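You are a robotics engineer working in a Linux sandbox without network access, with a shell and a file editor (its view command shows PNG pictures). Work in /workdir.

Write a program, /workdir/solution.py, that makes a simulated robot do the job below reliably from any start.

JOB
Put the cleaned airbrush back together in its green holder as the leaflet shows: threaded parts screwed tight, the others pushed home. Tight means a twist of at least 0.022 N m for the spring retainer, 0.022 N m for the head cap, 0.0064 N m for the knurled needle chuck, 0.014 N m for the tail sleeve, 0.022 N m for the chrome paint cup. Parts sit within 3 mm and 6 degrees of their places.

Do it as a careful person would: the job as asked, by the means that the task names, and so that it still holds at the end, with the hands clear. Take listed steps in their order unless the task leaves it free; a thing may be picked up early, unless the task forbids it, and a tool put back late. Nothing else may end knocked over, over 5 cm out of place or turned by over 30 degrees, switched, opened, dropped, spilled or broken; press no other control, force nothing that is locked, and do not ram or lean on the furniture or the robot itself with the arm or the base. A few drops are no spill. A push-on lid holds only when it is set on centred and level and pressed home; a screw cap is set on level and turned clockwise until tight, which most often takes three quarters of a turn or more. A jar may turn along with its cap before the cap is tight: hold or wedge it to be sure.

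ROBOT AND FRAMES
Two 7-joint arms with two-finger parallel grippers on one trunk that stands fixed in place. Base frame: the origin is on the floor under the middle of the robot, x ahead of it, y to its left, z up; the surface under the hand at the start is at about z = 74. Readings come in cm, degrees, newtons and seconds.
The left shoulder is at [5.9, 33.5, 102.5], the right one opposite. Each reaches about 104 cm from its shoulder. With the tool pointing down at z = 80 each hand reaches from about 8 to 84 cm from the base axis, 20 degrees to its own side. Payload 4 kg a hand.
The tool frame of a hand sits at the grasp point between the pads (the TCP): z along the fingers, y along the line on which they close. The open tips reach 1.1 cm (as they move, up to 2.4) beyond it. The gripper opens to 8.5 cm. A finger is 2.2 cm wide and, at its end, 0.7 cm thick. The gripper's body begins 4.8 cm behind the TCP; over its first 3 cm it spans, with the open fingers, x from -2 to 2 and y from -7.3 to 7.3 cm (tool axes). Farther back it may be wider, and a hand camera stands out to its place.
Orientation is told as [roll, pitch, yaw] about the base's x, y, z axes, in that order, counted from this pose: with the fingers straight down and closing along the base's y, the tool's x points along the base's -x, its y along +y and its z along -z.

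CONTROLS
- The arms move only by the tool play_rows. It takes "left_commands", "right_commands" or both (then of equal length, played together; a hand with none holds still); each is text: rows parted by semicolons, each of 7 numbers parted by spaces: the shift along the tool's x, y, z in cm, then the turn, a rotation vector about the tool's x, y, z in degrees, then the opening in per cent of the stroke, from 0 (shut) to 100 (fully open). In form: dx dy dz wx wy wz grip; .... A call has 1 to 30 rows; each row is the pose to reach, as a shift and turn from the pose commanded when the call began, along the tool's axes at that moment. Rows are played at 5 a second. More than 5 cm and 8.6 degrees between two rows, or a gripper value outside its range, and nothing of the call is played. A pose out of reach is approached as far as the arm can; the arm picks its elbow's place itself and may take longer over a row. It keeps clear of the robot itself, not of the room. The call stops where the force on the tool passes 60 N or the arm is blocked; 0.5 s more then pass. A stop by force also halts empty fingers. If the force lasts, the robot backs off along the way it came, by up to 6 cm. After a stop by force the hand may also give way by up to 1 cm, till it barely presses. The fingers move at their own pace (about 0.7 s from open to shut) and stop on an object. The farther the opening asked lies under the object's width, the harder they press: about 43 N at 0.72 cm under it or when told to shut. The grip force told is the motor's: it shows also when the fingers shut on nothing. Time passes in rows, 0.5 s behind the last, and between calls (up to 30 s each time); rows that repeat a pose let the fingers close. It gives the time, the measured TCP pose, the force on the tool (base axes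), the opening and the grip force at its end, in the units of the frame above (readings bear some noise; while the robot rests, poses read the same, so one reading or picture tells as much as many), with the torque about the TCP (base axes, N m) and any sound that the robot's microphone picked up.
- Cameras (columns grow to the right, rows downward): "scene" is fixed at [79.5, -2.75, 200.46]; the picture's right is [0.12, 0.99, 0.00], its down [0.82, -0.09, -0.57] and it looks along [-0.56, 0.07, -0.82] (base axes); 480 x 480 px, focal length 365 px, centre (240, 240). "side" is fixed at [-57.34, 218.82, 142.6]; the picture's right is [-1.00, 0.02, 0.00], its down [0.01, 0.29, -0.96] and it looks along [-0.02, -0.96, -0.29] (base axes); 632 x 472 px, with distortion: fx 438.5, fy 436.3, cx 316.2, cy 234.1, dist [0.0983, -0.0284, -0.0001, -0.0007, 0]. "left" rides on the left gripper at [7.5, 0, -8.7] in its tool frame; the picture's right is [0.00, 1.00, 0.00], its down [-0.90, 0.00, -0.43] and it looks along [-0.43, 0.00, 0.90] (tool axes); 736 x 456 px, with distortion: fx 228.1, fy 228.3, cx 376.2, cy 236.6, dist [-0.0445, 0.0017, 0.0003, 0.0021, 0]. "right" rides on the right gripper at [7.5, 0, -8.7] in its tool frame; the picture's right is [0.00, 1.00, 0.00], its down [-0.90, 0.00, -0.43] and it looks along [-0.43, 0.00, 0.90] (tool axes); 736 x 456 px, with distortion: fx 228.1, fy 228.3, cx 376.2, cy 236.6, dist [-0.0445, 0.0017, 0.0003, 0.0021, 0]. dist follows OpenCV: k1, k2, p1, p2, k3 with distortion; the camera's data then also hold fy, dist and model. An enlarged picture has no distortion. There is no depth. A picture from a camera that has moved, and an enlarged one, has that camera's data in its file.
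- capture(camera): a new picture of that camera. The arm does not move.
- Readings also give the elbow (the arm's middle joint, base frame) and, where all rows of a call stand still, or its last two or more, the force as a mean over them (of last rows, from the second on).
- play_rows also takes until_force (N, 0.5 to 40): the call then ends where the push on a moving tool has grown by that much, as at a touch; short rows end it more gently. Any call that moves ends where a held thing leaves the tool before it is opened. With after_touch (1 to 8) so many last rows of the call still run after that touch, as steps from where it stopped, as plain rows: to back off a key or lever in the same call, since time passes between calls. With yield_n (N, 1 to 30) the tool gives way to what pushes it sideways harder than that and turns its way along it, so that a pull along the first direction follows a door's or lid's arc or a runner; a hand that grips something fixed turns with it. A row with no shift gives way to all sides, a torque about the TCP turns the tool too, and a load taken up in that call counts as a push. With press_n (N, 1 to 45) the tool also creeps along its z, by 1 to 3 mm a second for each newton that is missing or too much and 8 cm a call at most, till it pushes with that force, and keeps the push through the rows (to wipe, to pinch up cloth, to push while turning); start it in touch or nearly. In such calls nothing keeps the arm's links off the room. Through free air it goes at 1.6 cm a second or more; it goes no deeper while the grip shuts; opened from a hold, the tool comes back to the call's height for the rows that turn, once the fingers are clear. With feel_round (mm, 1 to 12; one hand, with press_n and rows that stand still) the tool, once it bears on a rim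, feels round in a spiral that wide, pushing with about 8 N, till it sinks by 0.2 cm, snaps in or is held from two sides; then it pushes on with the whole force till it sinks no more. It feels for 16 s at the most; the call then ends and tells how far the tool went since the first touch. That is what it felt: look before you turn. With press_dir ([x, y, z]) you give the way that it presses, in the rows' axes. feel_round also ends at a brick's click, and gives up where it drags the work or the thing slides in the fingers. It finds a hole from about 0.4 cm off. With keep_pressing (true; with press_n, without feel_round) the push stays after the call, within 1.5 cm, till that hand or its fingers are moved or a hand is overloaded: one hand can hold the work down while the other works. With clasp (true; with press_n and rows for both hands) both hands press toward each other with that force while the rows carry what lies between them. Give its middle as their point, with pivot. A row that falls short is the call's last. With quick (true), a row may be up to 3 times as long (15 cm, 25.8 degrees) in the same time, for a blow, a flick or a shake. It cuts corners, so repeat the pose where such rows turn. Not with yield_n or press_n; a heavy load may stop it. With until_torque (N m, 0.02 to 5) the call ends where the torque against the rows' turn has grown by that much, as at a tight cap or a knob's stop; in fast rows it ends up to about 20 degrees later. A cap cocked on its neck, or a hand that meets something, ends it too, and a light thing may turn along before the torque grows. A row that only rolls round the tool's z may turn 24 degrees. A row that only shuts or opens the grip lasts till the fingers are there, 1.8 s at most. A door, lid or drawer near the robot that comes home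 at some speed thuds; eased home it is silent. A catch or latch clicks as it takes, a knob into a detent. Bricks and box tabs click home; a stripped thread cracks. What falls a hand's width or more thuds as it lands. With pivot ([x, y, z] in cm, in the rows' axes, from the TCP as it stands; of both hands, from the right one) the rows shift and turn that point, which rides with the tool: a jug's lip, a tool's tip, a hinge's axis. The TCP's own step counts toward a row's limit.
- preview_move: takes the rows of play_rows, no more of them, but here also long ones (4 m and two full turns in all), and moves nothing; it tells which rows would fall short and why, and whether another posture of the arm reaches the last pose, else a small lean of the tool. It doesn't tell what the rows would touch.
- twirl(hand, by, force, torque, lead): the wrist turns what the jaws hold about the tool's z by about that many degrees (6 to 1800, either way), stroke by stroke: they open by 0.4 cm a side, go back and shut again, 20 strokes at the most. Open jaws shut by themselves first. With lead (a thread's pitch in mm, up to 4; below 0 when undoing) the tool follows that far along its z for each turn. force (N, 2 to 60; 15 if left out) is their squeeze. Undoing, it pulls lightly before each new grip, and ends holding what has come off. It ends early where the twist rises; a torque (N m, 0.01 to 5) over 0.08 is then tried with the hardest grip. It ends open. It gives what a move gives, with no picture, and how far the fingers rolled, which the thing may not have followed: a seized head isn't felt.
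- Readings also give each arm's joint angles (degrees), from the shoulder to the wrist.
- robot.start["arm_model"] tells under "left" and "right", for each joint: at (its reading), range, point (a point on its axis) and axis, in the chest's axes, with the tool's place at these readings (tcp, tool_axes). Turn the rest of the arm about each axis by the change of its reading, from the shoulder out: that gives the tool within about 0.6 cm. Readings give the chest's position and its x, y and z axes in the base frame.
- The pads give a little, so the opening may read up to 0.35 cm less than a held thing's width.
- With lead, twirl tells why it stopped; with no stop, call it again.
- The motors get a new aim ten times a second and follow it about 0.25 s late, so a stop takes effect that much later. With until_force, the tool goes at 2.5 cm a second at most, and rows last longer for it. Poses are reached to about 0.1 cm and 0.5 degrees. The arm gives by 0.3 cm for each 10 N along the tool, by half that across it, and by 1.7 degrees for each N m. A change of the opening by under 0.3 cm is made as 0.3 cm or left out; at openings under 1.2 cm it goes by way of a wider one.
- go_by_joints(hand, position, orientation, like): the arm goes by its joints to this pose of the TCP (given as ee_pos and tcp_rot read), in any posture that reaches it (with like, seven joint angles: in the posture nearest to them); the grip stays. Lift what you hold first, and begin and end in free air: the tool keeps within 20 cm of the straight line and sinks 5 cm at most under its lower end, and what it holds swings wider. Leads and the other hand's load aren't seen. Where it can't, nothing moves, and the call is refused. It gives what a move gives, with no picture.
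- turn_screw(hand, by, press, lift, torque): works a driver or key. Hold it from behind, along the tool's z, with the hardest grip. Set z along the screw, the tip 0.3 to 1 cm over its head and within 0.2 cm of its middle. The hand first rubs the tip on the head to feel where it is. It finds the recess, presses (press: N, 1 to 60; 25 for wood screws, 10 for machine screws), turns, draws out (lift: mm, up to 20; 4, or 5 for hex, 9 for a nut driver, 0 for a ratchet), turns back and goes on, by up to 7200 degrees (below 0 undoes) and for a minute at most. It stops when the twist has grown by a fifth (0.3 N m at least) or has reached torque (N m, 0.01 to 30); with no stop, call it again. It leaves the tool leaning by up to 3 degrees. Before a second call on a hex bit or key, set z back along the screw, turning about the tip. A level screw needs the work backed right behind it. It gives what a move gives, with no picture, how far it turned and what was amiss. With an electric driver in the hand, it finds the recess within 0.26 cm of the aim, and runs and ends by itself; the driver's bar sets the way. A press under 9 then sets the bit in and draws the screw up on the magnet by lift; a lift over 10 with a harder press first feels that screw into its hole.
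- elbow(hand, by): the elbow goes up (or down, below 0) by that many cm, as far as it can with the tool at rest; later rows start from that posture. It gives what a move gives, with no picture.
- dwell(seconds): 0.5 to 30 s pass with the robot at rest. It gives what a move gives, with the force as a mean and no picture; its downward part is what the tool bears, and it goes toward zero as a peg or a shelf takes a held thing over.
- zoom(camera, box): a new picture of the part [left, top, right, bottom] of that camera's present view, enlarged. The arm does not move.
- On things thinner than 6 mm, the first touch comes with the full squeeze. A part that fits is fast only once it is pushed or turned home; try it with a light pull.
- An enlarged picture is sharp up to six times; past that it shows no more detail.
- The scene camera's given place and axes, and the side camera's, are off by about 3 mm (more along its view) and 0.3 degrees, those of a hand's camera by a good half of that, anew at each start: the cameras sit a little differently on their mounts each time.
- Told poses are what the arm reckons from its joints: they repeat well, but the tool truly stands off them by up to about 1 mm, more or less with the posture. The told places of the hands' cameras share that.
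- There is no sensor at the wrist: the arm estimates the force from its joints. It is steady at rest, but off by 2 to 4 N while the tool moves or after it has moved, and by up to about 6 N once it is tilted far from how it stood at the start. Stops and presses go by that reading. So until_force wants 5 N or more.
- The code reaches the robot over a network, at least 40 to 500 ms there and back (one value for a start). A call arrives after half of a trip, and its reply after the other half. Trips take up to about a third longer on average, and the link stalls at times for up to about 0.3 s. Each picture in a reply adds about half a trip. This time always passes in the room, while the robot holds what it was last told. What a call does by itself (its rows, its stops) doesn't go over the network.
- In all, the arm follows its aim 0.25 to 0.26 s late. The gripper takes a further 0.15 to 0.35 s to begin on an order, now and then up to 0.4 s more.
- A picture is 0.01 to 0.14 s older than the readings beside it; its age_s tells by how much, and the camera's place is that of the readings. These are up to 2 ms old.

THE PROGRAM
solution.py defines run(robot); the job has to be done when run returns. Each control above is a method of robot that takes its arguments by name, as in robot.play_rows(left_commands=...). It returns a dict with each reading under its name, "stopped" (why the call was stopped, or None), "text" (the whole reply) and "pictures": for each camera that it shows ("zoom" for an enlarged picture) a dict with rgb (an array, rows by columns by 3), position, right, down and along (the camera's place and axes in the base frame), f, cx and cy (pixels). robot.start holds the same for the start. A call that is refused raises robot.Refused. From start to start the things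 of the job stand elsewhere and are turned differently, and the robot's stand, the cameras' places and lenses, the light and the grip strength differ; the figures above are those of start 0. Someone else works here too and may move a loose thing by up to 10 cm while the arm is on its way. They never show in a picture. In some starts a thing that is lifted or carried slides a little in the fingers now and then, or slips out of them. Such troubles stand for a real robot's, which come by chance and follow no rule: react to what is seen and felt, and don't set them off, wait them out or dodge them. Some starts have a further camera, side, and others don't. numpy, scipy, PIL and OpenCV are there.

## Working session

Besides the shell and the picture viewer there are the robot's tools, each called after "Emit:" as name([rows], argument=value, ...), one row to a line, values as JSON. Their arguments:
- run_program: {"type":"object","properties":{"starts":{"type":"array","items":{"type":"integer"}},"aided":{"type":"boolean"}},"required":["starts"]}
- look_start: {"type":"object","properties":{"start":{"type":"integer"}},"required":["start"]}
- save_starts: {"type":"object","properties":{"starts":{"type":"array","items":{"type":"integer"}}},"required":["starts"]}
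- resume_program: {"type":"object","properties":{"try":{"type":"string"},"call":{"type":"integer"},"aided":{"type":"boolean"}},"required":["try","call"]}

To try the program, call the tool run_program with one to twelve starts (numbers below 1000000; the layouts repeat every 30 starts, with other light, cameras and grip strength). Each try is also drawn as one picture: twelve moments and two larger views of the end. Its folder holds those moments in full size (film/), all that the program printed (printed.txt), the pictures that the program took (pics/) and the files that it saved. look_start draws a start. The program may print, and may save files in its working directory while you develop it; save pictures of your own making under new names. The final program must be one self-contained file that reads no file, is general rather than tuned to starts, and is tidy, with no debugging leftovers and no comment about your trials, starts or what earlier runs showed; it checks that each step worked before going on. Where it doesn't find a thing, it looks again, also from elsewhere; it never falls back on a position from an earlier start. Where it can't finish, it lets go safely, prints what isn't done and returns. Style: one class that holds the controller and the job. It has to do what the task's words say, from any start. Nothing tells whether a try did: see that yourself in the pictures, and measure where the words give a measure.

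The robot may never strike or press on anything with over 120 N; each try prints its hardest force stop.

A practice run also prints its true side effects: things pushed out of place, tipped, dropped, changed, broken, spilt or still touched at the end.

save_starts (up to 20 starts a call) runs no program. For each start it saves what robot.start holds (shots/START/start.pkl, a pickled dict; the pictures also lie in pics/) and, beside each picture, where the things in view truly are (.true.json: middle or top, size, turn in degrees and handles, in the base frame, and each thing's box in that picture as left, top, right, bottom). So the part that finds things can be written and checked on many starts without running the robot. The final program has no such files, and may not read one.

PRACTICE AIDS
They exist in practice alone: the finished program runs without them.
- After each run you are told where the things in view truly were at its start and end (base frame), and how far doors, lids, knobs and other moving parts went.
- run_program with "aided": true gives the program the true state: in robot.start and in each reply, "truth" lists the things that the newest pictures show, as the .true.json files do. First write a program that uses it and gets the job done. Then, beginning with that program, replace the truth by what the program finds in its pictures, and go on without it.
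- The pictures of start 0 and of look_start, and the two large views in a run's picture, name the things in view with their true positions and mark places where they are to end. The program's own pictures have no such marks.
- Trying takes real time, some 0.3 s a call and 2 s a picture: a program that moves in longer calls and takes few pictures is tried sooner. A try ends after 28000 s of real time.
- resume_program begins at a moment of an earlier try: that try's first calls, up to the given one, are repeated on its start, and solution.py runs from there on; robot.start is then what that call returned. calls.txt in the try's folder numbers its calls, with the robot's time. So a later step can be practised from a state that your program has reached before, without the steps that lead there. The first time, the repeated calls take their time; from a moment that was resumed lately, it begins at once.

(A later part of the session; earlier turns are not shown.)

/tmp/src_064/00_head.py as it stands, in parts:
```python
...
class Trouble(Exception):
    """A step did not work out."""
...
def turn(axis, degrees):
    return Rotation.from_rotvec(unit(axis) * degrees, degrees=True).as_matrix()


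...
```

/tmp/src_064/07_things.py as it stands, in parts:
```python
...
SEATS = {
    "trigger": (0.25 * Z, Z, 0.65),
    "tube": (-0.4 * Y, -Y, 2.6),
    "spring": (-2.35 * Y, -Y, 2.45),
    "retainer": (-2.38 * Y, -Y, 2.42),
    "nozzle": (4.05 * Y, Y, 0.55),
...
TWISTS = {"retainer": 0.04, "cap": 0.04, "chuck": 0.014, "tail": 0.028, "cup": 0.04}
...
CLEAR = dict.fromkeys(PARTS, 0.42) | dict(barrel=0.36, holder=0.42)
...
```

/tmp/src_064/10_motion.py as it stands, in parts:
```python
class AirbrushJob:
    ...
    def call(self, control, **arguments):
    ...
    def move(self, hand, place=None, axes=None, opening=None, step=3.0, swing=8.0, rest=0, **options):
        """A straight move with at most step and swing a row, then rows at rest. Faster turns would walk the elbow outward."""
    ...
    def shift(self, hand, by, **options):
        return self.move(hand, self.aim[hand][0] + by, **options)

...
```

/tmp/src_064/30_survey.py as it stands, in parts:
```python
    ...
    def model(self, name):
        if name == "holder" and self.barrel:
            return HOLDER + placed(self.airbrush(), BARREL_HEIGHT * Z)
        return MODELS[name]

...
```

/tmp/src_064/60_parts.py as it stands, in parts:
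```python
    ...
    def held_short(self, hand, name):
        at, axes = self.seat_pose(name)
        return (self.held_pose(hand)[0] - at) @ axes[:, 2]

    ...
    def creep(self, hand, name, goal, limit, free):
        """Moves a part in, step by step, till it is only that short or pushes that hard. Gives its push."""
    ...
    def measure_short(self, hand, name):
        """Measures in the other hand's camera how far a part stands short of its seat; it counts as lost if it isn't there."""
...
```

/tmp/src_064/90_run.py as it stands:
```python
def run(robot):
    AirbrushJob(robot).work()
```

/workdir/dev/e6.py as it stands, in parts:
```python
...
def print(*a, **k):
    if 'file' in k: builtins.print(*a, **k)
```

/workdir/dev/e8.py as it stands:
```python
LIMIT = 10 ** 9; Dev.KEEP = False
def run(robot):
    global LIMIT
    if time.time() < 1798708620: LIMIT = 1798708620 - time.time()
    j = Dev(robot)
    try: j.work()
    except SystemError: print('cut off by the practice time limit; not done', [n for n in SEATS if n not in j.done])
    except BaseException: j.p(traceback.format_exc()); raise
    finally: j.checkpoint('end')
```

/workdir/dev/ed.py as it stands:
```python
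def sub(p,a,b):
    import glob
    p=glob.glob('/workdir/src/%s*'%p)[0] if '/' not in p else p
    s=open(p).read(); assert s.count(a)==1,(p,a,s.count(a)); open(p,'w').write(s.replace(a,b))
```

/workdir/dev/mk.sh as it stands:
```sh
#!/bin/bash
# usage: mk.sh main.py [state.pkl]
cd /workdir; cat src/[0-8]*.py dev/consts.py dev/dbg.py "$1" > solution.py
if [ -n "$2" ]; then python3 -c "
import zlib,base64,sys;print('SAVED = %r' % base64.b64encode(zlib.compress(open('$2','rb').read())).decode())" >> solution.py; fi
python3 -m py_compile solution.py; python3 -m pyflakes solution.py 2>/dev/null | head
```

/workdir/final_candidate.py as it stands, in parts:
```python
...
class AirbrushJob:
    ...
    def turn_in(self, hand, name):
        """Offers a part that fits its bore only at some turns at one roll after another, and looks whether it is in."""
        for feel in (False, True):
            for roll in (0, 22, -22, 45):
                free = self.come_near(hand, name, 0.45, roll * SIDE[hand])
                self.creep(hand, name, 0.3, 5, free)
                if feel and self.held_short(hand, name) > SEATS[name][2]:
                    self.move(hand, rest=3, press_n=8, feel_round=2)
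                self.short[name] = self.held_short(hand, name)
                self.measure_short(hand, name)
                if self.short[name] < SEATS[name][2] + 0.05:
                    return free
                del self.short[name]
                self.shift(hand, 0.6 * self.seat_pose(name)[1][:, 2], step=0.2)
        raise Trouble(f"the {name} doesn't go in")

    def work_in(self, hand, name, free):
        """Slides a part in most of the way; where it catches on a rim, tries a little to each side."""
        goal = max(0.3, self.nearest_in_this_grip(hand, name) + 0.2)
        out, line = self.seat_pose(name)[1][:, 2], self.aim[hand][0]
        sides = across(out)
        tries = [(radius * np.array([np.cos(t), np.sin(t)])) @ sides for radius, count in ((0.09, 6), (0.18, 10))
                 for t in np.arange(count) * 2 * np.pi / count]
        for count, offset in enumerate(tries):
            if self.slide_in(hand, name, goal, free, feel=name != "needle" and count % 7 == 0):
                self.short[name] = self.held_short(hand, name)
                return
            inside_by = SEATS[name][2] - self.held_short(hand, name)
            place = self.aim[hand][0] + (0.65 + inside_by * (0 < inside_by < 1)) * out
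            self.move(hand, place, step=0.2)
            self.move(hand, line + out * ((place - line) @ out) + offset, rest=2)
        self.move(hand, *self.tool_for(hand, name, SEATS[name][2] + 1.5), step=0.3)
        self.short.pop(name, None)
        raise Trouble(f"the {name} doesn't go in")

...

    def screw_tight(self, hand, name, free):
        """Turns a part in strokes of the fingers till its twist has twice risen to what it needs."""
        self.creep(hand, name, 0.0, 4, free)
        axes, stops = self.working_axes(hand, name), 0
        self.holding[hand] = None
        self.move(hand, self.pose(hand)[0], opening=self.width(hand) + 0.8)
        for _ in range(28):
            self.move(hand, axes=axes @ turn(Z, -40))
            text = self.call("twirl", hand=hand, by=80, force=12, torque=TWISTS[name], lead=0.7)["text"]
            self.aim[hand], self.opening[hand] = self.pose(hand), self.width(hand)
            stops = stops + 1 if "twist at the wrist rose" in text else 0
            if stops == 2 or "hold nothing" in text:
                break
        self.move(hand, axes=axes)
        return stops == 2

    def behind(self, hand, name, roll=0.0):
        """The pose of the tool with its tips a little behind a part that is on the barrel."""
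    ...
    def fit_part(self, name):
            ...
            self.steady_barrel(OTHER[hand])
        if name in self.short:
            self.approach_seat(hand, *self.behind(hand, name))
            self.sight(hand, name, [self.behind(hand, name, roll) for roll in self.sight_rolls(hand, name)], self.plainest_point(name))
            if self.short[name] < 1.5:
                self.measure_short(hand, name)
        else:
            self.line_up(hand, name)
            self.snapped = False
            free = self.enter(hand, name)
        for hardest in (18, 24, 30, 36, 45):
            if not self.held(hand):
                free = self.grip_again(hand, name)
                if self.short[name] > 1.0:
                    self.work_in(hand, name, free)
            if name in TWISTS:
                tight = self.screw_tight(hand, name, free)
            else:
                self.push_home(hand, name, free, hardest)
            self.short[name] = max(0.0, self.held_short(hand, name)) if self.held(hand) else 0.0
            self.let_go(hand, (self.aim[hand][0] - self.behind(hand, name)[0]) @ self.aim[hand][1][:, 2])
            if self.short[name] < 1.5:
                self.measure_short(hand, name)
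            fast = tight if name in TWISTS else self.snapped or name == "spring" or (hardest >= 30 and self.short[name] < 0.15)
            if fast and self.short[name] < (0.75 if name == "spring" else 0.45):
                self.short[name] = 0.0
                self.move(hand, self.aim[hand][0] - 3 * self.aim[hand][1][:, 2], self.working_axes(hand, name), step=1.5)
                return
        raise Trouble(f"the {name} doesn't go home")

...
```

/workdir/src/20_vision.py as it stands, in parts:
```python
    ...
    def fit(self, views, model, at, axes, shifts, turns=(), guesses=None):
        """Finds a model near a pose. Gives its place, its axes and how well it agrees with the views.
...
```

```bash
cd /workdir; cat src/70_job.py; for s in 20 22 24 28 29 33; do echo == $s; grep -n -i "measure_short\|screw_tight" runs/064_start$s/log.txt | cut -c1-130 | head -40; done | head -150; grep -n "twirl" runs/064_start33/calls.txt | cut -c1-60 | awk -F: '{print $1}' | tr '\n' ' '; grep -n -i "twirl" runs/064_start33/log.txt | sed -n 1,60p | cut -c1-260 | grep -i "rose" 
```

```text
    # ------------------------------------------------------------------- the job

    def get_ready(self):
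        self.bend_wrists_back()
        self.find_board()
        self.calibrate_cameras()

    def set_up(self):
        """Finds what is missing, puts the barrel into the holder and brings that to where the hands work."""
        self.find()
        self.clear_the_way()
        if not self.barrel:
            self.seat_barrel()
        if "tail" not in self.done and "cup" not in self.short:
            self.move_holder(WORK_PLACE, turn(Z, WORK_SKEW) @ self.board[1][:, 1])

    def back_off(self, hand, keep):
        """Draws a hand back from its work. It keeps what it carries if that is asked and it is still there."""
        name = self.held(hand)
        self.loose.pop(name, None)
        if name == "holder":
            self.loose[name] = self.held_pose(hand)
        if name in self.short or name == "holder" or (not name and self.opening[hand] == 0):
            self.let_go(hand, 0)
        place, axes = self.aim[hand]
        if place[2] < self.clear_height(hand, axes) - 1:
            self.shift(hand, 5 * (Z if name == "barrel" else -axes[:, 2]), step=0.5)
        self.rise(hand)
        if self.held(hand) and not keep:
            spots = self.free_spots(name, LOADING_PLACES if name == "barrel" else SPARE_PLACES)
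            self.step_aside(OTHER[hand])
            self.reach(hand, self.on_board(*(spots + SPARE_PLACES)[0], 19), TOOL_DOWN)
            self.put_down(hand, (spots + SPARE_PLACES)[0])
            del self.loose[name]

    def recover(self, keep):
        for hand in sorted(HANDS, key=lambda hand: hand == self.steadying):
            try:
                self.release_barrel(hand)
                self.back_off(hand, keep)
            except Trouble as trouble:
                print(f"While backing off: {trouble}.")

    def attempt(self, *steps):
        """Takes these steps; after a trouble it backs off and begins them again, every third time with empty hands."""
        for count in range(1, ATTEMPTS + 1):
            try:
                for step in steps:
                    step()
                return
            except Trouble as trouble:
                print(f"Trouble: {trouble}.")
                self.recover(keep=count % 3 > 0 and count < ATTEMPTS)
        raise Trouble("no attempts are left")

    def work(self):
        try:
            self.attempt(self.get_ready)
            for name in SEATS:
                self.attempt(self.set_up, lambda: self.fit_part(name))
                if self.popped and name in MAY_LOOSEN:
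                    self.attempt(self.set_up, lambda: self.fit_part(MAY_LOOSEN[name]))
                self.done.append(name)
            print("The airbrush is together in its holder.")
        except Trouble:
            left = ["barrel"] * (not self.barrel) + [name for name in SEATS if name not in self.done]
            print(f"Not fitted: {', '.join(left)}.")
        self.recover(keep=False)
== 20
151:  #213 measure_short right trigger
152:    #214 fit52 measure_short s0.51 by [-0.04  0.   -0.38] [0.  0.3 0.1] 0.2s
200:  #292 measure_short right tube
201:    #293 fit62 measure_short s0.70 by [0.02 0.43 0.  ] [-0.  -0.1  0.3] 0.2s
240:  #344 measure_short right spring
241:    #345 fit70 measure_short s0.53 by [ 0.14  0.38 -0.  ] [-0.  -0.3  1.1] 0.2s
276:  #384 == state screw_tight real 1424 cpu 79 sim 732 [12.89, 10.6, 137.4] [45.91, -45.6, 106.6]
277:  #384 screw_tight right retainer
295:  #419 measure_short right retainer
296:    #420 fit78 measure_short s0.51 by [ 0.06  0.42 -0.  ] [ 0.   0.2 -0.5] 0.2s
339:    #487 measure_short left nozzle
340:      #488 fit88 measure_short s0.50 by [-0.01 -0.2  -0.  ] [-0.1 -0.6 -2.4] 0.2s
351:  #498 measure_short left nozzle
352:    #499 fit89 measure_short s0.62 by [-0.05 -0.35  0.  ] [-0.  -0.3 -1.1] 0.2s
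395:  #559 == state screw_tight real 2634 cpu 101 sim 1164 [44.51, 47.1, 111.9] [12.09, -7.6, 135.5]
396:  #559 screw_tight left cap
427:  #609 measure_short left cap
428:    #610 fit99 measure_short s0.46 by [-0.08 -0.24  0.  ] [0.  0.3 1.2] 0.2s
486:  #691 measure_short right needle
487:    #692 fit108 measure_short s0.65 by [-0.01  0.27  0.  ] [-0.  -0.   0.2] 0.2s
523:  #736 == state screw_tight real 4107 cpu 122 sim 1584 [12.9, 10.48, 137.41] [45.51, -47.0, 106.69]
524:  #736 screw_tight right chuck
543:  #771 measure_short right chuck
544:    #772 fit116 measure_short s0.70 by [ 0.05  0.32 -0.  ] [-0. -0.  0.] 0.1s
580:  #815 == state screw_tight real 5357 cpu 132 sim 1835 [12.8, 10.41, 137.29] [46.31, -44.21, 107.19]
581:  #815 screw_tight right tail
599:  #850 measure_short right tail
600:    #851 fit124 measure_short s1.02 by [0.02 0.41 0.  ] [0.  0.  0.1] 0.2s
648:  #923 == state screw_tight real 6520 cpu 147 sim 2136 [42.81, 48.29, 115.99] [12.08, -10.71, 137.59]
649:  #923 screw_tight right cup
667:  #958 measure_short right cup
668:    #959 fit135 measure_short s0.71 by [-0.03  0.   -0.41] [0. 0. 0.] 0.2s
== 22
166:  #212 measure_short right trigger
167:    #213 fit63 measure_short s0.49 by [-0.01  0.   -0.39] [-0.  -0.5 -0.2] 0.2s
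215:  #286 measure_short right tube
216:    #287 fit73 measure_short s0.71 by [ 0.05  0.45 -0.  ] [ 0.   0.1 -0.3] 0.2s
533:  #685 measure_short right spring
534:    #686 fit106 measure_short s0.50 by [ 0.01  0.27 -0.  ] [-0.  -0.4  1.2] 0.1s
569:  #730 == state screw_tight real 2145 cpu 207 sim 1356 [17.82, 3.59, 130.11] [43.71, -49.21, 111.82]
570:  #730 screw_tight right retainer
588:  #766 measure_short right retainer
589:    #767 fit114 measure_short s0.55 by [-0.04  0.56  0.  ] [-0.  -0.6  1.8] 0.2s
631:    #830 measure_short left nozzle
632:      #831 fit124 measure_short s0.51 by [-0.01 -0.21 -0.  ] [0. 0. 0.] 0.2s
643:  #845 measure_short left nozzle
644:    #846 fit125 measure_short s0.59 by [-0.01 -0.39 -0.  ] [0.  0.  0.1] 0.2s
687:  #905 == state screw_tight real 3266 cpu 231 sim 1769 [45.99, 40.5, 113.11] [18.02, -4.89, 131.4]
688:  #905 screw_tight left cap
714:  #949 measure_short left cap
715:    #950 fit135 measure_short s0.47 by [-0.04 -0.39 -0.  ] [0.1 0.6 2.3] 0.2s
778:  #1038 measure_short right needle
779:    #1039 fit145 measure_short s0.83 by [-0.01  0.21  0.  ] [-0.  -0.   0.2] 0.2s
814:  #1081 == state screw_tight real 4673 cpu 251 sim 2179 [17.8, 3.59, 130.2] [43.3, -49.91, 112.11]
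815:  #1081 screw_tight right chuck
833:  #1116 measure_short right chuck
834:    #1117 fit153 measure_short s0.73 by [ 0.04  0.31 -0.  ] [-0.  -0.   0.2] 0.2s
869:  #1163 == state screw_tight real 5652 cpu 262 sim 2420 [17.79, 3.61, 130.21] [43.28, -49.99, 111.9]
870:  #1163 screw_tight right tail
888:  #1197 measure_short right tail
889:    #1198 fit161 measure_short s1.01 by [-0.03  0.29 -0.  ] [0.  0.  0.1] 0.2s
937:  #1276 == state screw_tight real 6672 cpu 276 sim 2712 [44.5, 42.69, 116.39] [16.81, -6.41, 133.29]
938:  #1276 screw_tight right cup
956:  #1312 measure_short right cup
957:    #1313 fit172 measure_short s0.60 by [ 0.05 -0.   -0.42] [-0.1 -1.1 -0.5] 0.3s
== 24
211:  #298 measure_short right trigger
212:    #299 fit58 measure_short s0.54 by [-0.01  0.   -0.39] [-0.  -0.2 -0.1] 0.2s
260:  #370 measure_short right tube
261:    #371 fit68 measure_short s0.73 by [0.06 0.48 0.  ] [-0. -0.  0.] 0.2s
301:  #417 measure_short right spring
302:    #418 fit76 measure_short s0.60 by [0.04 0.41 0.  ] [-0.  -0.2  0.6] 0.1s
343:  #463 == state screw_tight real 1654 cpu 115 sim 876 [18.0, 9.4, 135.19] [46.3, -25.19, 111.71]
344:  #463 screw_tight right retainer
362:  #499 measure_short right retainer
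363:    #500 fit85 measure_short s0.51 by [ 0.09  0.41 -0.  ] [ 0.   0.3 -1. ] 0.2s
405:    #563 measure_short left nozzle
406:      #564 fit95 measure_short s0.47 by [-0.02 -0.27  0.  ] [-0.  -0.1 -0.2] 0.2s
415:  #574 measure_short left nozzle
416:    #575 fit96 measure_short s0.61 by [-0.05 -0.32  0.  ] [-0.  -0.  -0.1] 0.1s
459:  #634 == state screw_tight real 2744 cpu 138 sim 1295 [34.59, 62.51, 111.6] [15.91, 0.91, 125.41]
460:  #634 screw_tight left cap
478:  #670 measure_short left cap
479:    #671 fit106 measure_short s0.44 by [-0.03 -0.35 -0.  ] [0.  0.4 1.7] 0.2s
537:  #753 measure_short right needle
538:    #754 fit115 measure_short s0.73 by [ 0.02  0.42 -0.  ] [-0.  -0.   0.1] 0.2s
575:  #808 == state screw_tight real 4222 cpu 160 sim 1713 [17.82, 9.29, 135.19] [46.69, -27.4, 111.41]
576:  #808 screw_tight right chuck
595:  #845 measure_short right chuck
596:    #846 fit124 measure_short s0.67 by [0.04 0.44 0.  ] [ 0.   0.1 -0.6] 0.2s
630:  #887 == state screw_tight real 5420 cpu 169 sim 1960 [17.8, 9.41, 135.3] [46.19, -26.67, 113.2]
631:  #887 screw_tight right tail
649:  #923 measure_short right tail
650:    #924 fit131 measure_short s1.00 by [0.05 0.39 0.  ] [-0.   0.   0.1] 0.3s
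697:  #1001 == state screw_tight real 6665 cpu 183 sim 2269 [31.51, 64.31, 114.3] [16.1, -0.49, 127.21]
698:  #1001 screw_tight right cup
716:  #1037 measure_short right cup
717:    #1038 fit142 measure_short s0.69 by [-0.03  0.   -0.38] [-0.  -0.5 -0.2] 0.2s
== 28
130:  #165 measure_short right trigger
131:    #166 fit47 measure_short s0.50 by [-0.07  0.   -0.36] [-0.  -0.7 -0.3] 0.2s
179:  #227 measure_short right tube
180:    #228 fit57 measure_short s0.77 by [ 0.02  0.39 -0.  ] [-0.  -0.1  0.3] 0.2s
220:  #280 measure_short right spring
221:    #281 fit65 measure_short s0.55 by [0.02 0.33 0.  ] [ 0.1  0.6 -1.9] 0.2s
256:  #326 == state screw_tight real 1315 cpu 74 sim 617 [11.51, 10.59, 137.69] [47.6, -35.6, 107.9]
257:  #326 screw_tight right retainer
275:  #363 measure_short right retainer
276:    #364 fit73 measure_short s0.48 by [-0.06  0.42 -0.  ] [-0.  -0.5  1.6] 0.2s
318:    #426 measure_short left nozzle
319:      #427 fit83 measure_short s0.49 by [ 0.04 -0.24  0.  ] [0.  0.2 0.6] 0.1s
330:  #439 measure_short left nozzle
331:    #440 fit84 measure_short s0.61 by [ 0.01 -0.44  0.  ] [0.  0.  0.2] 0.1s
374:  #500 == state screw_tight real 2459 cpu 96 sim 1042 [41.29, 53.98, 111.8] [11.09, -4.5, 132.99]
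375:  #500 screw_tight left cap
406:  #548 measure_short left cap
407:    #549 fit94 measure_short s0.47 by [-0.01 -0.36 -0.  ] [0.  0.1 0.2] 0.2s
466:  #630 measure_short right needle
467:    #631 fit104 measure_short s0.60 by [0.37 0.41 0.  ] [ 0.   0.3 -1.7] 0.2s
503:  #684 == state screw_tight real 4066 cpu 118 sim 1464 [11.3, 10.5, 137.7] [47.61, -35.71, 108.4]
504:  #684 screw_tight right chuck
522:  #720 measure_short right chuck
523:    #721 fit112 measure_short s0.73 by [ 0.01  0.33 -0.  ] [ 0.  0. -0.] 0.2s
558:  #762 == state screw_tight real 5302 cpu 128 sim 1704 [11.31, 10.6, 137.7] [47.5, -37.3, 108.1]
559:  #762 screw_tight right tail
577:  #799 measure_short right tail
578:    #800 fit120 measure_short s1.00 by [ 0.01  0.35 -0.  ] [-0.   0.   0.1] 0.2s
626:  #875 == state screw_tight real 6639 cpu 142 sim 2015 [37.99, 56.59, 116.11] [11.62, -7.47, 135.51]
627:  #875 screw_tight right cup
645:  #911 measure_short right cup
646:    #912 fit131 measure_short s0.65 by [ 0.04 -0.   -0.41] [-0.  -0.3 -0.1] 0.3s
== 29
141:  #196 measure_short right trigger
142:    #197 fit50 measure_short s0.49 by [ 0.02 -0.   -0.31] [-0.1 -0.6 -0.3] 0.2s
192:  #261 measure_short right tube
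193:    #262 fit60 measure_short s0.78 by [ 0.03  0.37 -0.  ] [-0.  -0.   0.1] 0.2s
232:  #311 measure_short right spring
233:    #312 fit68 measure_short s0.54 by [ 0.02  0.38 -0.  ] [ 0.   0.3 -0.8] 0.2s
268:  #351 == state screw_tight real 1374 cpu 77 sim 680 [12.01, 10.49, 137.5] [47.71, -33.0, 107.79]
269:  #351 screw_tight right retainer
287:  #389 measure_short right retainer
288:    #390 fit76 measure_short s0.51 by [0.14 0.42 0.  ] [ 0.1  0.7 -2.1] 0.2s
331:    #464 measure_short left nozzle
332:      #465 fit86 measure_short s0.49 by [ 0.02 -0.2   0.  ] [0.  0.1 0.4] 0.1s
343:  #477 measure_short left nozzle
344:    #478 fit87 measure_short s0.62 by [-0.02 -0.38  0.  ] [0.  0.1 0.3] 0.2s
387:  #541 == state screw_tight real 2540 cpu 99 sim 1135 [40.61, 54.89, 112.39] [11.9, -4.2, 132.6]
388:  #541 screw_tight left cap
419:  #590 measure_short left cap
388 390 392 394 396 398 400 402 404 406 408 410 412 414 560 562 565 567 569 571 573 575 577 579 581 583 585 587 589 722 724 779 781 783 785 787 789 791 793 796 798 800 802 804 806 808 894 896 898 900 902 904 906 908 910 912 914 916 918 920 922 
```

```bash
cd /workdir; grep -n "def locate" -A44 src/*.py | cut -d- -f3- ; sed -n 716,728p runs/064_start33/calls.txt | cut -c1-420; for s in 20 22 24 28 29 33; do python3 - <<E
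import re
L=open('runs/064_start$s/calls.txt').read().split('\n')
idx=[i for i,l in enumerate(L) if 'twirl' in l]
g=[];p=-9
for i in idx:
    if i-p>5: g.append(0)
    g[-1]+=1;p=i
print($s,g)
E
done; grep -n "chuck" -A3 runs/064_start33/log.txt | cut -c1-330 | tail -40; grep -n "SEATS = " -A22 src/07_things.py; grep -n "TWISTS\|MAY_LOOSEN" src/07_things.py; sed -n 278,284p src/40_handling.py
```

```text
src/40_handling.py:113:    def locate(self, name, views, near=None, closely=False):
        """Renews a thing's pose from close views (the needle's near a point). It counts as lost if they don't show it.

        A last look, from so closely that other things may hide it, only trims the pose.
        """
        at, axes = self.loose[name]
        views = self.among(views, at, self.scenery(name))
        if name in ("holder", "barrel"):
            shifts, turns = [X, Y, 0.35 * Z], [4 * Z]
        elif self.on_stand(name):
            shifts, turns = [0.8 * X, 0.8 * Y, 0.35 * Z], []
        else:
            shifts, turns = [0.8 * X, 0.8 * Y, 0.6 * Z], across(axes[:, 2], 14)
            views = self.without_borders(views)
        tool = views[0]["tools"][views[0]["hand"]][1]
        if closely:
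            shifts, turns = 0.3 * tool.T[:2], []
        if name == "needle":
            views = [dict(view, near=(near, 3.0)) for view in views]
            shifts, turns = (shifts[1:] if closely else across(axes[:, 2], 0.8)), np.array(turns) / 5
        at, axes, score = self.fit(views, self.model(name), at, axes, shifts, turns)
        if score < CLEAR[name] * (0.7 if closely else 1):
            if closely:
                return
            self.give_up_place(name, f"the {name} is not where it was")
        points = skin(placed(MODELS[name], at, axes), 0.1)
        gap = (points[:, 2] - self.ground(points)).min()
        if name in PARTS and name != "needle" and len(turns) and abs(gap) < 0.45:
            at, axes, _ = self.fit(views, PARTS[name], at - gap * Z, axes, [0.35 * X, 0.35 * Y], turns / 4)
        if name in PARTS and angle_between(axes[:, 2], Z) < 5:
            at, axes = at + (axes[:, 2] - Z) * length_of(name) / 2, UPRIGHT
        self.loose[name] = at, axes

    def close_in(self, hand, name, grip, grips):
        """Looks at a thing from two sides, puts the open fingers round it and looks again. Gives the grip's width."""
        place, axes, width = grip
        tips = place + axes[:, 2] * tip_reach(width)
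        outside = skin(placed(self.model(name), *self.loose[name]))
        obstacles, above = self.obstacles(hand, name), ((tips - outside) @ axes[:, 2]).max() + 2.0
        for more in range(6):
            hover = place - axes[:, 2] * (above + more)
            if min(self.room(obstacles, hover, axes @ turn(Z, roll), self.opening_for(width)) for roll in (-38, 38)) > 0.2:
                break
        self.reach(hand, hover - axes[:, 2] * 5 * (axes[2, 2] > -0.5), axes)
        self.move(hand, hover, opening=self.opening_for(width), step=1.5)
716 1626.2 s play_rows
717 1630.2 s play_rows
718 1631.9 s play_rows
719 1633.3 s play_rows
720 1634.7 s play_rows
721 1636.3 s play_rows
722 1647.5 s twirl
723 1648.4 s play_rows
724 1660.1 s twirl
725 1661.8 s play_rows
726 1663.0 s play_rows
727 1664.3 s play_rows
728 1664.5 s zoom
20 [15, 15, 15, 15, 15]
22 [15, 15, 15, 15, 15]
24 [15, 15, 15, 15, 15]
28 [15, 15, 14, 15, 15]
29 [15, 15, 15, 15, 15]
33 [14, 15, 2, 15, 15]
487:#675 fit_part chuck
488:  #675 take chuck
489:    #675 pick_up chuck
490:      #675 grasp right chuck
491:        #687 locate chuck
492-          #687 fit111 locate s0.91 by [ 0.11 -0.01 -0.02] [0. 0. 0.] 0.3s
493-          #687 -> [39.55 -9.96 77.08] t0.0 h0.0 
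494:        #691 locate chuck
495-          #691 fit112 locate s0.80 by [ 0.02 -0.01  0.  ] [0. 0. 0.] 0.1s
496-          #691 -> [39.57 -9.97 77.08] t0.0 h0.0 
497:        #692 squeeze right chuck 0.88 False
498-          #693 -> r [39.54, -9.97, 79.14] F [-0.2  1.   1.3] w 0.82 49 [-0.1, 0.0, 15.2] [ 65.  42.  45. 114. 136. -42.  22.]
499-  #695 == state steady_barrel real 4302 cpu 122 sim 1588 [11.03, 12.79, 139.08] [11.9, -13.79, 139.49]
500-  #695 steady_barrel left
--
502:  #695 line_up right chuck
503:    #700 sight right chuck
504-      #706 fit113 sight s0.44 by [-0.01 -0.07 -0.  ] [0. 0. 0.] 2.2s
505-      #707 fit114 agreeing s0.52 by [-0.03 -0.19 -0.05] [0. 0. 0.] 0.7s
506-    #707 measure_held right
--
512:  #707 enter right chuck
513:    #714 slide_in right chuck 0.3
514:      #714 creep right chuck 0.3 5
515-        #719 -> push 1.0 short 0.28 [29.9  10.45 82.03] dF [-0.2 -1.  -0.4] w 0.82
516-  #719 == state screw_tight real 4499 cpu 126 sim 1632 [10.98, 12.89, 139.09] [47.01, -24.5, 106.89]
517:  #719 screw_tight right chuck
518:    #719 creep right chuck 0.0 4
519-      #720 -> push 4.7 short 0.28 [29.91 10.45 82.03] dF [-0.8 -4.7  0.1] w 0.82
520-    #723 >> fingers rolled: 2.0 | strokes: 2 | stopped: the twist at the wrist rose to the torque asked for
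521-    #725 >> fingers rolled: 2.0 | strokes: 2 | stopped: the twist at the wrist rose to the torque asked for
522:  #728 measure_short right chuck
523-    #729 fit118 measure_short s0.70 by [ 0.03  0.12 -0.  ] [ 0.   0.1 -0.3] 0.1s
524-    #729 -> short 0.28 [30.04 12.6  82.13] t90.0 h266.6  barrel [30.34 17.63 82.13] 
525-#730 set_up
35:SEATS = {
36-    "trigger": (0.25 * Z, Z, 0.65),
37-    "tube": (-0.4 * Y, -Y, 2.6),
38-    "spring": (-2.35 * Y, -Y, 2.45),
39-    "retainer": (-2.38 * Y, -Y, 2.42),
40-    "nozzle": (4.05 * Y, Y, 0.55),
41-    "cap": (4.0 * Y, Y, 1.85),
42-    "needle": (5.27 * Y, -Y, 10.07),
43-    "chuck": (-4.15 * Y, -Y, 2.15),
44-    "tail": (-3.55 * Y, -Y, 2.75),
45-    "cup": (2.15 * Y + 0.8 * Z, Z, 0.5),
46-    "lid": (2.15 * Y + 3.65 * Z, Z, 0.55),
47-}
48-
49-# The rearmost place of the airbrush that is stout enough to show well.
50-TUBE_END = np.array([0.0, -4.8, 0.0])
51-
52-# The twist that the threaded parts get (N m): well over what counts as tight.
53-TWISTS = {"retainer": 0.04, "cap": 0.04, "chuck": 0.014, "tail": 0.028, "cup": 0.04}
54-
55-# How near to its leading end the finger tips come on a part held from behind, and how far
56-# from that end the pads reach on a part held by its front.
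57-GRIPS = {
53:TWISTS = {"retainer": 0.04, "cap": 0.04, "chuck": 0.014, "tail": 0.028, "cup": 0.04}
68:MAY_LOOSEN = {"retainer": "tube", "chuck": "needle"}
        self.swing_to(hand, np.r_[corner, height])
        self.swing_to(hand, np.r_[corner, height], turning)
        self.swing_to(hand, np.r_[end[:2], height])
        self.move(hand, end + 0.6 * Z, step=0.6, rest=1)
        self.move(hand, end - 0.3 * Z, step=0.1, until_force=7)
        self.loose[name] = np.r_[self.held_pose(hand)[0][:2], goal[0][2]], goal[1]
        self.let_go(hand, 7 if name == "holder" else 4)
```

```bash
cd /workdir; cat > /tmp/fx.py <<'E'
exec(open('dev/ed.py').read())
sub('60_', '''                self.short[name] = self.held_short(hand, name)
                self.measure_short(hand, name)
                if self.short[name] < SEATS[name][2] + 0.05:
''', '''                self.short[name] = felt = self.held_short(hand, name)
                self.measure_short(hand, name)
                if max(felt, self.short[name]) < NOZZLE_CAUGHT:
''')
sub('60_', '''        """Slides a part in most of the way; where it catches on a rim, tries a little to each side."""
''', '''        """Slides a part in most of the way; where it catches on a rim, tries round the line on which it got deepest."""
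''')
sub('60_', '''        tries = [(radius * np.array([np.cos(t), np.sin(t)])) @ sides for radius, count in ((0.09, 6), (0.18, 10))
                 for t in np.arange(count) * 2 * np.pi / count]
        for count, offset in enumerate(tries):
''', '''        rings = [(radius * np.array([np.cos(t), np.sin(t)])) @ sides for radius, count in ((0.09, 6), (0.18, 10))
                 for t in np.arange(count) * 2 * np.pi / count]
        tries, offset, deepest, count = list(rings), np.zeros(3), -np.inf, 0
        while tries:
''')
sub('60_', '''            place = self.aim[hand][0] + (0.65 + inside_by * (0 < inside_by < 1)) * out
''', '''            if inside_by > deepest + 0.5:
                line, deepest = line + offset, inside_by
                tries = sorted(rings, key=lambda way: (round(np.linalg.norm(way), 2), -way @ offset))
            offset, count = tries.pop(0), count + 1
            place = self.aim[hand][0] + (0.65 + inside_by * (0 < inside_by < 1)) * out
''')
sub('60_', '''    def screw_tight(self, hand, name, free):
        """Turns a part in strokes of the fingers till its twist has twice risen to what it needs."""
        self.creep(hand, name, 0.0, 4, free)
''', '''    def unbind(self, hand):
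        """Turns back a part that has bound on its thread, and draws it off a little if it had not begun to run."""
        place, axes = self.aim[hand]
        self.move(hand, place, axes @ turn(Z, -40), rest=1)
        if not self.strokes:
            self.shift(hand, -0.3 * axes[:, 2], step=0.1, until_force=8)
        self.move(hand, axes=axes, rest=1)

    def screw_tight(self, hand, name, free):
        """Turns a part in strokes of the fingers till its twist has twice risen to what it needs. Tells whether it has."""
        if self.bound:
            self.unbind(hand)
        self.creep(hand, name, 0.0, 4, free)
''')
sub('60_', '''            text = self.call("twirl", hand=hand, by=80, force=12, torque=TWISTS[name], lead=0.7)["text"]
''', '''            twist = TWISTS[name] * (1.5 if self.bound and self.strokes < FEWEST_STROKES else 1)
            text = self.call("twirl", hand=hand, by=80, force=12, torque=twist, lead=0.7)["text"]
''')
sub('60_', '''            if stops == 2 or "hold nothing" in text:
                break
        self.move(hand, axes=axes)
''', '''            if stops == 2 or "hold nothing" in text:
                break
            self.strokes += not stops
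        self.move(hand, axes=axes)
        self.bound = stops == 2 and self.strokes < FEWEST_STROKES
''')
sub('60_', '''            self.snapped = False
            free = self.enter''', '''            self.snapped, self.bound, self.strokes = False, False, 0
            free = self.enter''')
sub('60_', '''            fast = tight if name in TWISTS else self.snapped or name == "spring" or (hardest >= 30 and self.short[name] < 0.15)
''', '''            flush = hardest >= 30 and self.short[name] < 0.15
            fast = tight and (flush or not self.bound) if name in TWISTS else self.snapped or flush or name == "spring"
''')
sub('07_', '''
# How near to its leading end the finger tips''', '''
# A thread whose twist rises after fewer free strokes than these has bound, and is not tight.
FEWEST_STROKES = 9

# A nozzle that stands less short of its seat than this has passed the rim of its bore.
NOZZLE_CAUGHT = 0.665

# How near to its leading end the finger tips''')
sub('40_', '''        at, axes, score = self.fit(views, self.model(name), at, axes, shifts, turns)
        if score < CLEAR[name] * (0.7 if closely else 1):
''', '''        at, axes, score = self.fit(views, self.model(name), at, axes, shifts, turns)
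        if name == "barrel" and not closely:
            *about, rival = self.fit(views, self.model(name), at, axes @ turn(Z, 180), shifts, [8 * Z])
            if rival > max(score + 0.02, CLEAR[name]):
                self.loose[name] = tuple(about)
                raise Trouble("the barrel lies the other way round")
        if score < CLEAR[name] * (0.7 if closely else 1):
''')
E
python3 /tmp/fx.py; grep -n "self.snapped" src/10_motion.py src/0*.py; grep -n "CLEAR = " -A3 src/07_things.py; grep -n "def shift" -A8 src/10_motion.py; grep -n "def move" -A14 src/10_motion.py; grep -n "def __init__" -A22 src/10_motion.py
```

```text
src/10_motion.py:13:        self.snapped = self.popped = False
src/10_motion.py:39:            self.snapped, self.popped = sound != "pop", sound == "pop"
127:CLEAR = dict.fromkeys(PARTS, 0.42) | dict(barrel=0.36, holder=0.42)
128-
129-# Things are looked for in this order, each kind at its own size: from high above, and then from close by.
130-SEARCH_ORDER = [(["holder"], 11, False), (["barrel"], 4, False), (["cup", "lid"], 3.5, False),
291:    def shift(self, hand, by, **options):
292-        return self.move(hand, self.aim[hand][0] + by, **options)
293-
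294-    def set_opening(self, hand, opening):
295-        self.move(hand, opening=opening)
296-
297-    # ------------------------------------------------------------------- cameras
298-
299-    def mounted(self, hand, place, axes, mount=None):
175:    def move(self, hand, place=None, axes=None, opening=None, step=3.0, swing=8.0, rest=0, **options):
176-        """A straight move with at most step and swing a row, then rows at rest. Faster turns would walk the elbow outward."""
177-        start, start_axes = self.aim[hand]
178-        place = start if place is None else np.array(place, float)
179-        axes = start_axes if axes is None else axes
180-        rotation = Rotation.from_matrix(start_axes.T @ axes).as_rotvec(degrees=True)
181-        count = int(np.ceil(max(np.linalg.norm(place - start) / step, np.linalg.norm(rotation) / swing, 1e-6)))
182-        shares = list(np.arange(1, count + 1) / count) + [1.0] * rest
183-        poses = [(start + (place - start) * s, start_axes @ Rotation.from_rotvec(rotation * s, degrees=True).as_matrix())
184-                 for s in shares]
185-        return self.play(hand, poses, opening, **options)
186-
187-    def settle(self, hand, place, axes=None, within=0.05, step=1.0):
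188-        """Goes to a pose in free air and trims the aim till the readings agree with it."""
189-        place = np.array(place, float)
5:    def __init__(self, robot):
6-        self.robot = robot
7-        self.now = robot.start
8-        self.aim = {h: self.pose(h) for h in HANDS}
9-        self.opening = {h: min(STROKE, self.width(h)) for h in HANDS}
10-        self.mount = {h: np.zeros(6) for h in HANDS}
11-        self.lens = {h: robot.start["pictures"][h] for h in HANDS}
12-        self.arm = {h: self.arm_sizes(h) for h in HANDS}
13-        self.snapped = self.popped = False
14-        self.board = None
15-        self.table_edge = None
16-        self.loose = {}
17-        self.last_seen = {}
18-        self.refuted = []
19-        self.failed_grips = []
20-        self.holding = {h: None for h in HANDS}
21-        self.steadying = None
22-        self.barrel = None
23-        self.watch_error = np.zeros(3)
24-        self.short = {}
25-        self.done = []
26-
27-    # ------------------------------------------------------------------ readings
```

```bash
cd /workdir; python3 - <<'E'
exec(open('dev/ed.py').read())
sub('10_', '''        self.snapped = self.popped = False
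''', '''        self.snapped = self.popped = self.bound = False
        self.strokes = 0
''')
E
grep -n "self\.bound\b\|self\.strokes\|def unbind\|def bound\|def strokes" src/*.py dev/dbg.py | cut -c1-110
EP=$(date -d '15:09' +%s); sed -i "s/1798708620/$EP/g" dev/e8.py; cat dev/e8.py | head -5
cat src/*.py > final_candidate.py; python3 -m py_compile final_candidate.py; dev/mk.sh dev/e8.py; (timeout 45 python3 dev/t_mock.py 2>&1 | tail -8 | cut -c1-200); dev/mk.sh dev/e8.py; tail -9 solution.py
```

```text
src/10_motion.py:13:        self.snapped = self.popped = self.bound = False
src/10_motion.py:14:        self.strokes = 0
src/60_parts.py:213:    def unbind(self, hand):
src/60_parts.py:217:        if not self.strokes:
src/60_parts.py:223:        if self.bound:
src/60_parts.py:231:            twist = TWISTS[name] * (1.5 if self.bound and self.strokes < FEWEST_STROKES el
src/60_parts.py:237:            self.strokes += not stops
src/60_parts.py:239:        self.bound = stops == 2 and self.strokes < FEWEST_STROKES
src/60_parts.py:300:            self.snapped, self.bound, self.strokes = False, False, 0
src/60_parts.py:316:            fast = tight and (flush or not self.bound) if name in TWISTS else self.snapped
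LIMIT = 10 ** 9; Dev.KEEP = False
def run(robot):
    global LIMIT
    if time.time() < 1798729740: LIMIT = 1798729740 - time.time()
    j = Dev(robot)
Traceback (most recent call last):
  File "/workdir/dev/t_mock.py", line 29, in <module>
    for name, spot, tilt in eval(sys.argv[1]):
                                 ~~~~~~~~^^^
IndexError: list index out of range
LIMIT = 10 ** 9; Dev.KEEP = False
def run(robot):
    global LIMIT
    if time.time() < 1798729740: LIMIT = 1798729740 - time.time()
    j = Dev(robot)
    try: j.work()
    except SystemError: print('cut off by the practice time limit; not done', [n for n in SEATS if n not in j.done])
    except BaseException: j.p(traceback.format_exc()); raise
    finally: j.checkpoint('end')
```

```bash
cd /workdir; cat > /tmp/stub.py <<'E'
import numpy as np, importlib.util, types
src=open('final_candidate.py').read(); G={}; exec(src,G); J=G['AirbrushJob']; Z=G['Z']; Y=G['Y']
j=J.__new__(J); j.short={}; j.barrel=(np.zeros(3),np.eye(3)); j.aim={'right':(np.array([0,-20.,0]),G['frame'](Y,Z))}
j.holding={'right':None}; j.opening={}
log=[]
def move(hand,place=None,axes=None,**k):
    j.aim[hand]=(j.aim[hand][0] if place is None else np.array(place,float), j.aim[hand][1] if axes is None else axes); log.append(np.round(j.aim[hand][0],2))
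j.move=move; j.nearest_in_this_grip=lambda h,n:0.0
seq=iter([10.0,10.0,4.0,4.0,4.0,4.0]); cur=[0]
def slide(h,n,g,f,feel):
    try: cur[0]=next(seq); return False
    except StopIteration: cur[0]=0.3; return True
j.slide_in=slide; j.held_short=lambda h,n:cur[0]
j.work_in('right','needle',0); print([tuple(l[[0,2]]) for l in log[1::2]], j.short)
j.slide_in=lambda *a,**k:False; j.tool_for=lambda *a:(np.zeros(3),np.eye(3)); log.clear()
try: j.work_in('right','needle',0)
except G['Trouble'] as t: print(t,len(log))
j.creep=lambda *a:0; j.pose=lambda h:j.aim[h]; j.width=lambda h:1.0; j.bound=False; j.strokes=0
for texts in (['twist at the wrist rose']*2, ['x']*13+['twist at the wrist rose']*2, ['twist at the wrist rose']*2):
    it=iter(texts); tw=[]
    j.call=lambda *a,**k:(tw.append(k['torque']),{'text':next(it)})[1]
    print(j.screw_tight('right','chuck',0), j.bound, j.strokes, tw)
E
python3 /tmp/stub.py; sed -n 1,200p dev/dbg.py | grep -n "def \|wrap" | head -30; grep -n "def fit" -A6 src/20_vision.py; sed -n 1,200p src/50_holder.py | grep -n "def seat_barrel" -A14
```

```text
[(np.float64(0.09), np.float64(0.0)), (np.float64(0.05), np.float64(0.08)), (np.float64(0.09), np.float64(0.16)), (np.float64(0.14), np.float64(0.08)), (np.float64(0.0), np.float64(0.16)), (np.float64(0.09), np.float64(0.0))] {'needle': 0.3}
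the needle doesn't go in 33
True True 0 [0.014, 0.014]
True False 13 [0.021, 0.021, 0.021, 0.021, 0.021, 0.021, 0.021, 0.021, 0.021, 0.014, 0.014, 0.014, 0.014, 0.014, 0.014]
True False 13 [0.014, 0.014]
9:    def __init__(s, robot):
17:    def p(s, *a): print('  ' * s.depth + '#%d' % s.ncall, *a, file=s.log, flush=True)
18:    def call(s, control, **kw):
28:    def say(s, h, tag='', q=False):
30:    def shot(s, h, P, times=6, name=None):
35:    def true(s, name):
38:    def mid(s, name, pose):
41:    def fit(s, views, model, at, axes, *a, **k):
49:    def identify(s, name, views, spot, eye):
54:    def checkpoint(s, tag):
56:    def restore(s):
59:def traced(name, after=None, point=False):
60:    def f(s, *a, **k):
84:    def fit(self, views, model, at, axes, shifts, turns=(), guesses=None):
85-        """Finds a model near a pose. Gives its place, its axes and how well it agrees with the views.
86-
87-        shifts are the ways in which it may stand off, each as long as it may be off; turns are
88-        rotation vectors about its middle, likewise. Guessed poses take the place of the turns' steps.
89-        """
90-        shifts, turns = np.reshape(shifts, (-1, 3)), np.reshape(turns, (-1, 3))
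95:    def seat_barrel(self):
96-        """Turns the barrel's stem down and lowers it into the holder's socket."""
97-        hand = self.hand_with("barrel") or self.take_barrel()
98-
99-        def tool(above):
100-            return joined(self.barrel_seat(above), undone(self.holding[hand][1]))
101-
102-        def views():
103-            at = self.barrel_seat()[0]
104-            return [self.look(hand, at + Z, 2.5), self.look(OTHER[hand], at, 5)]
105-
106-        self.step_aside(OTHER[hand], 24)
107-        self.reach(hand, *tool(7))
108-        self.move(hand, *tool(4), step=0.8, rest=2)
109-        seen, carried = views(), placed(BARREL, *self.held_pose(hand), False)
```

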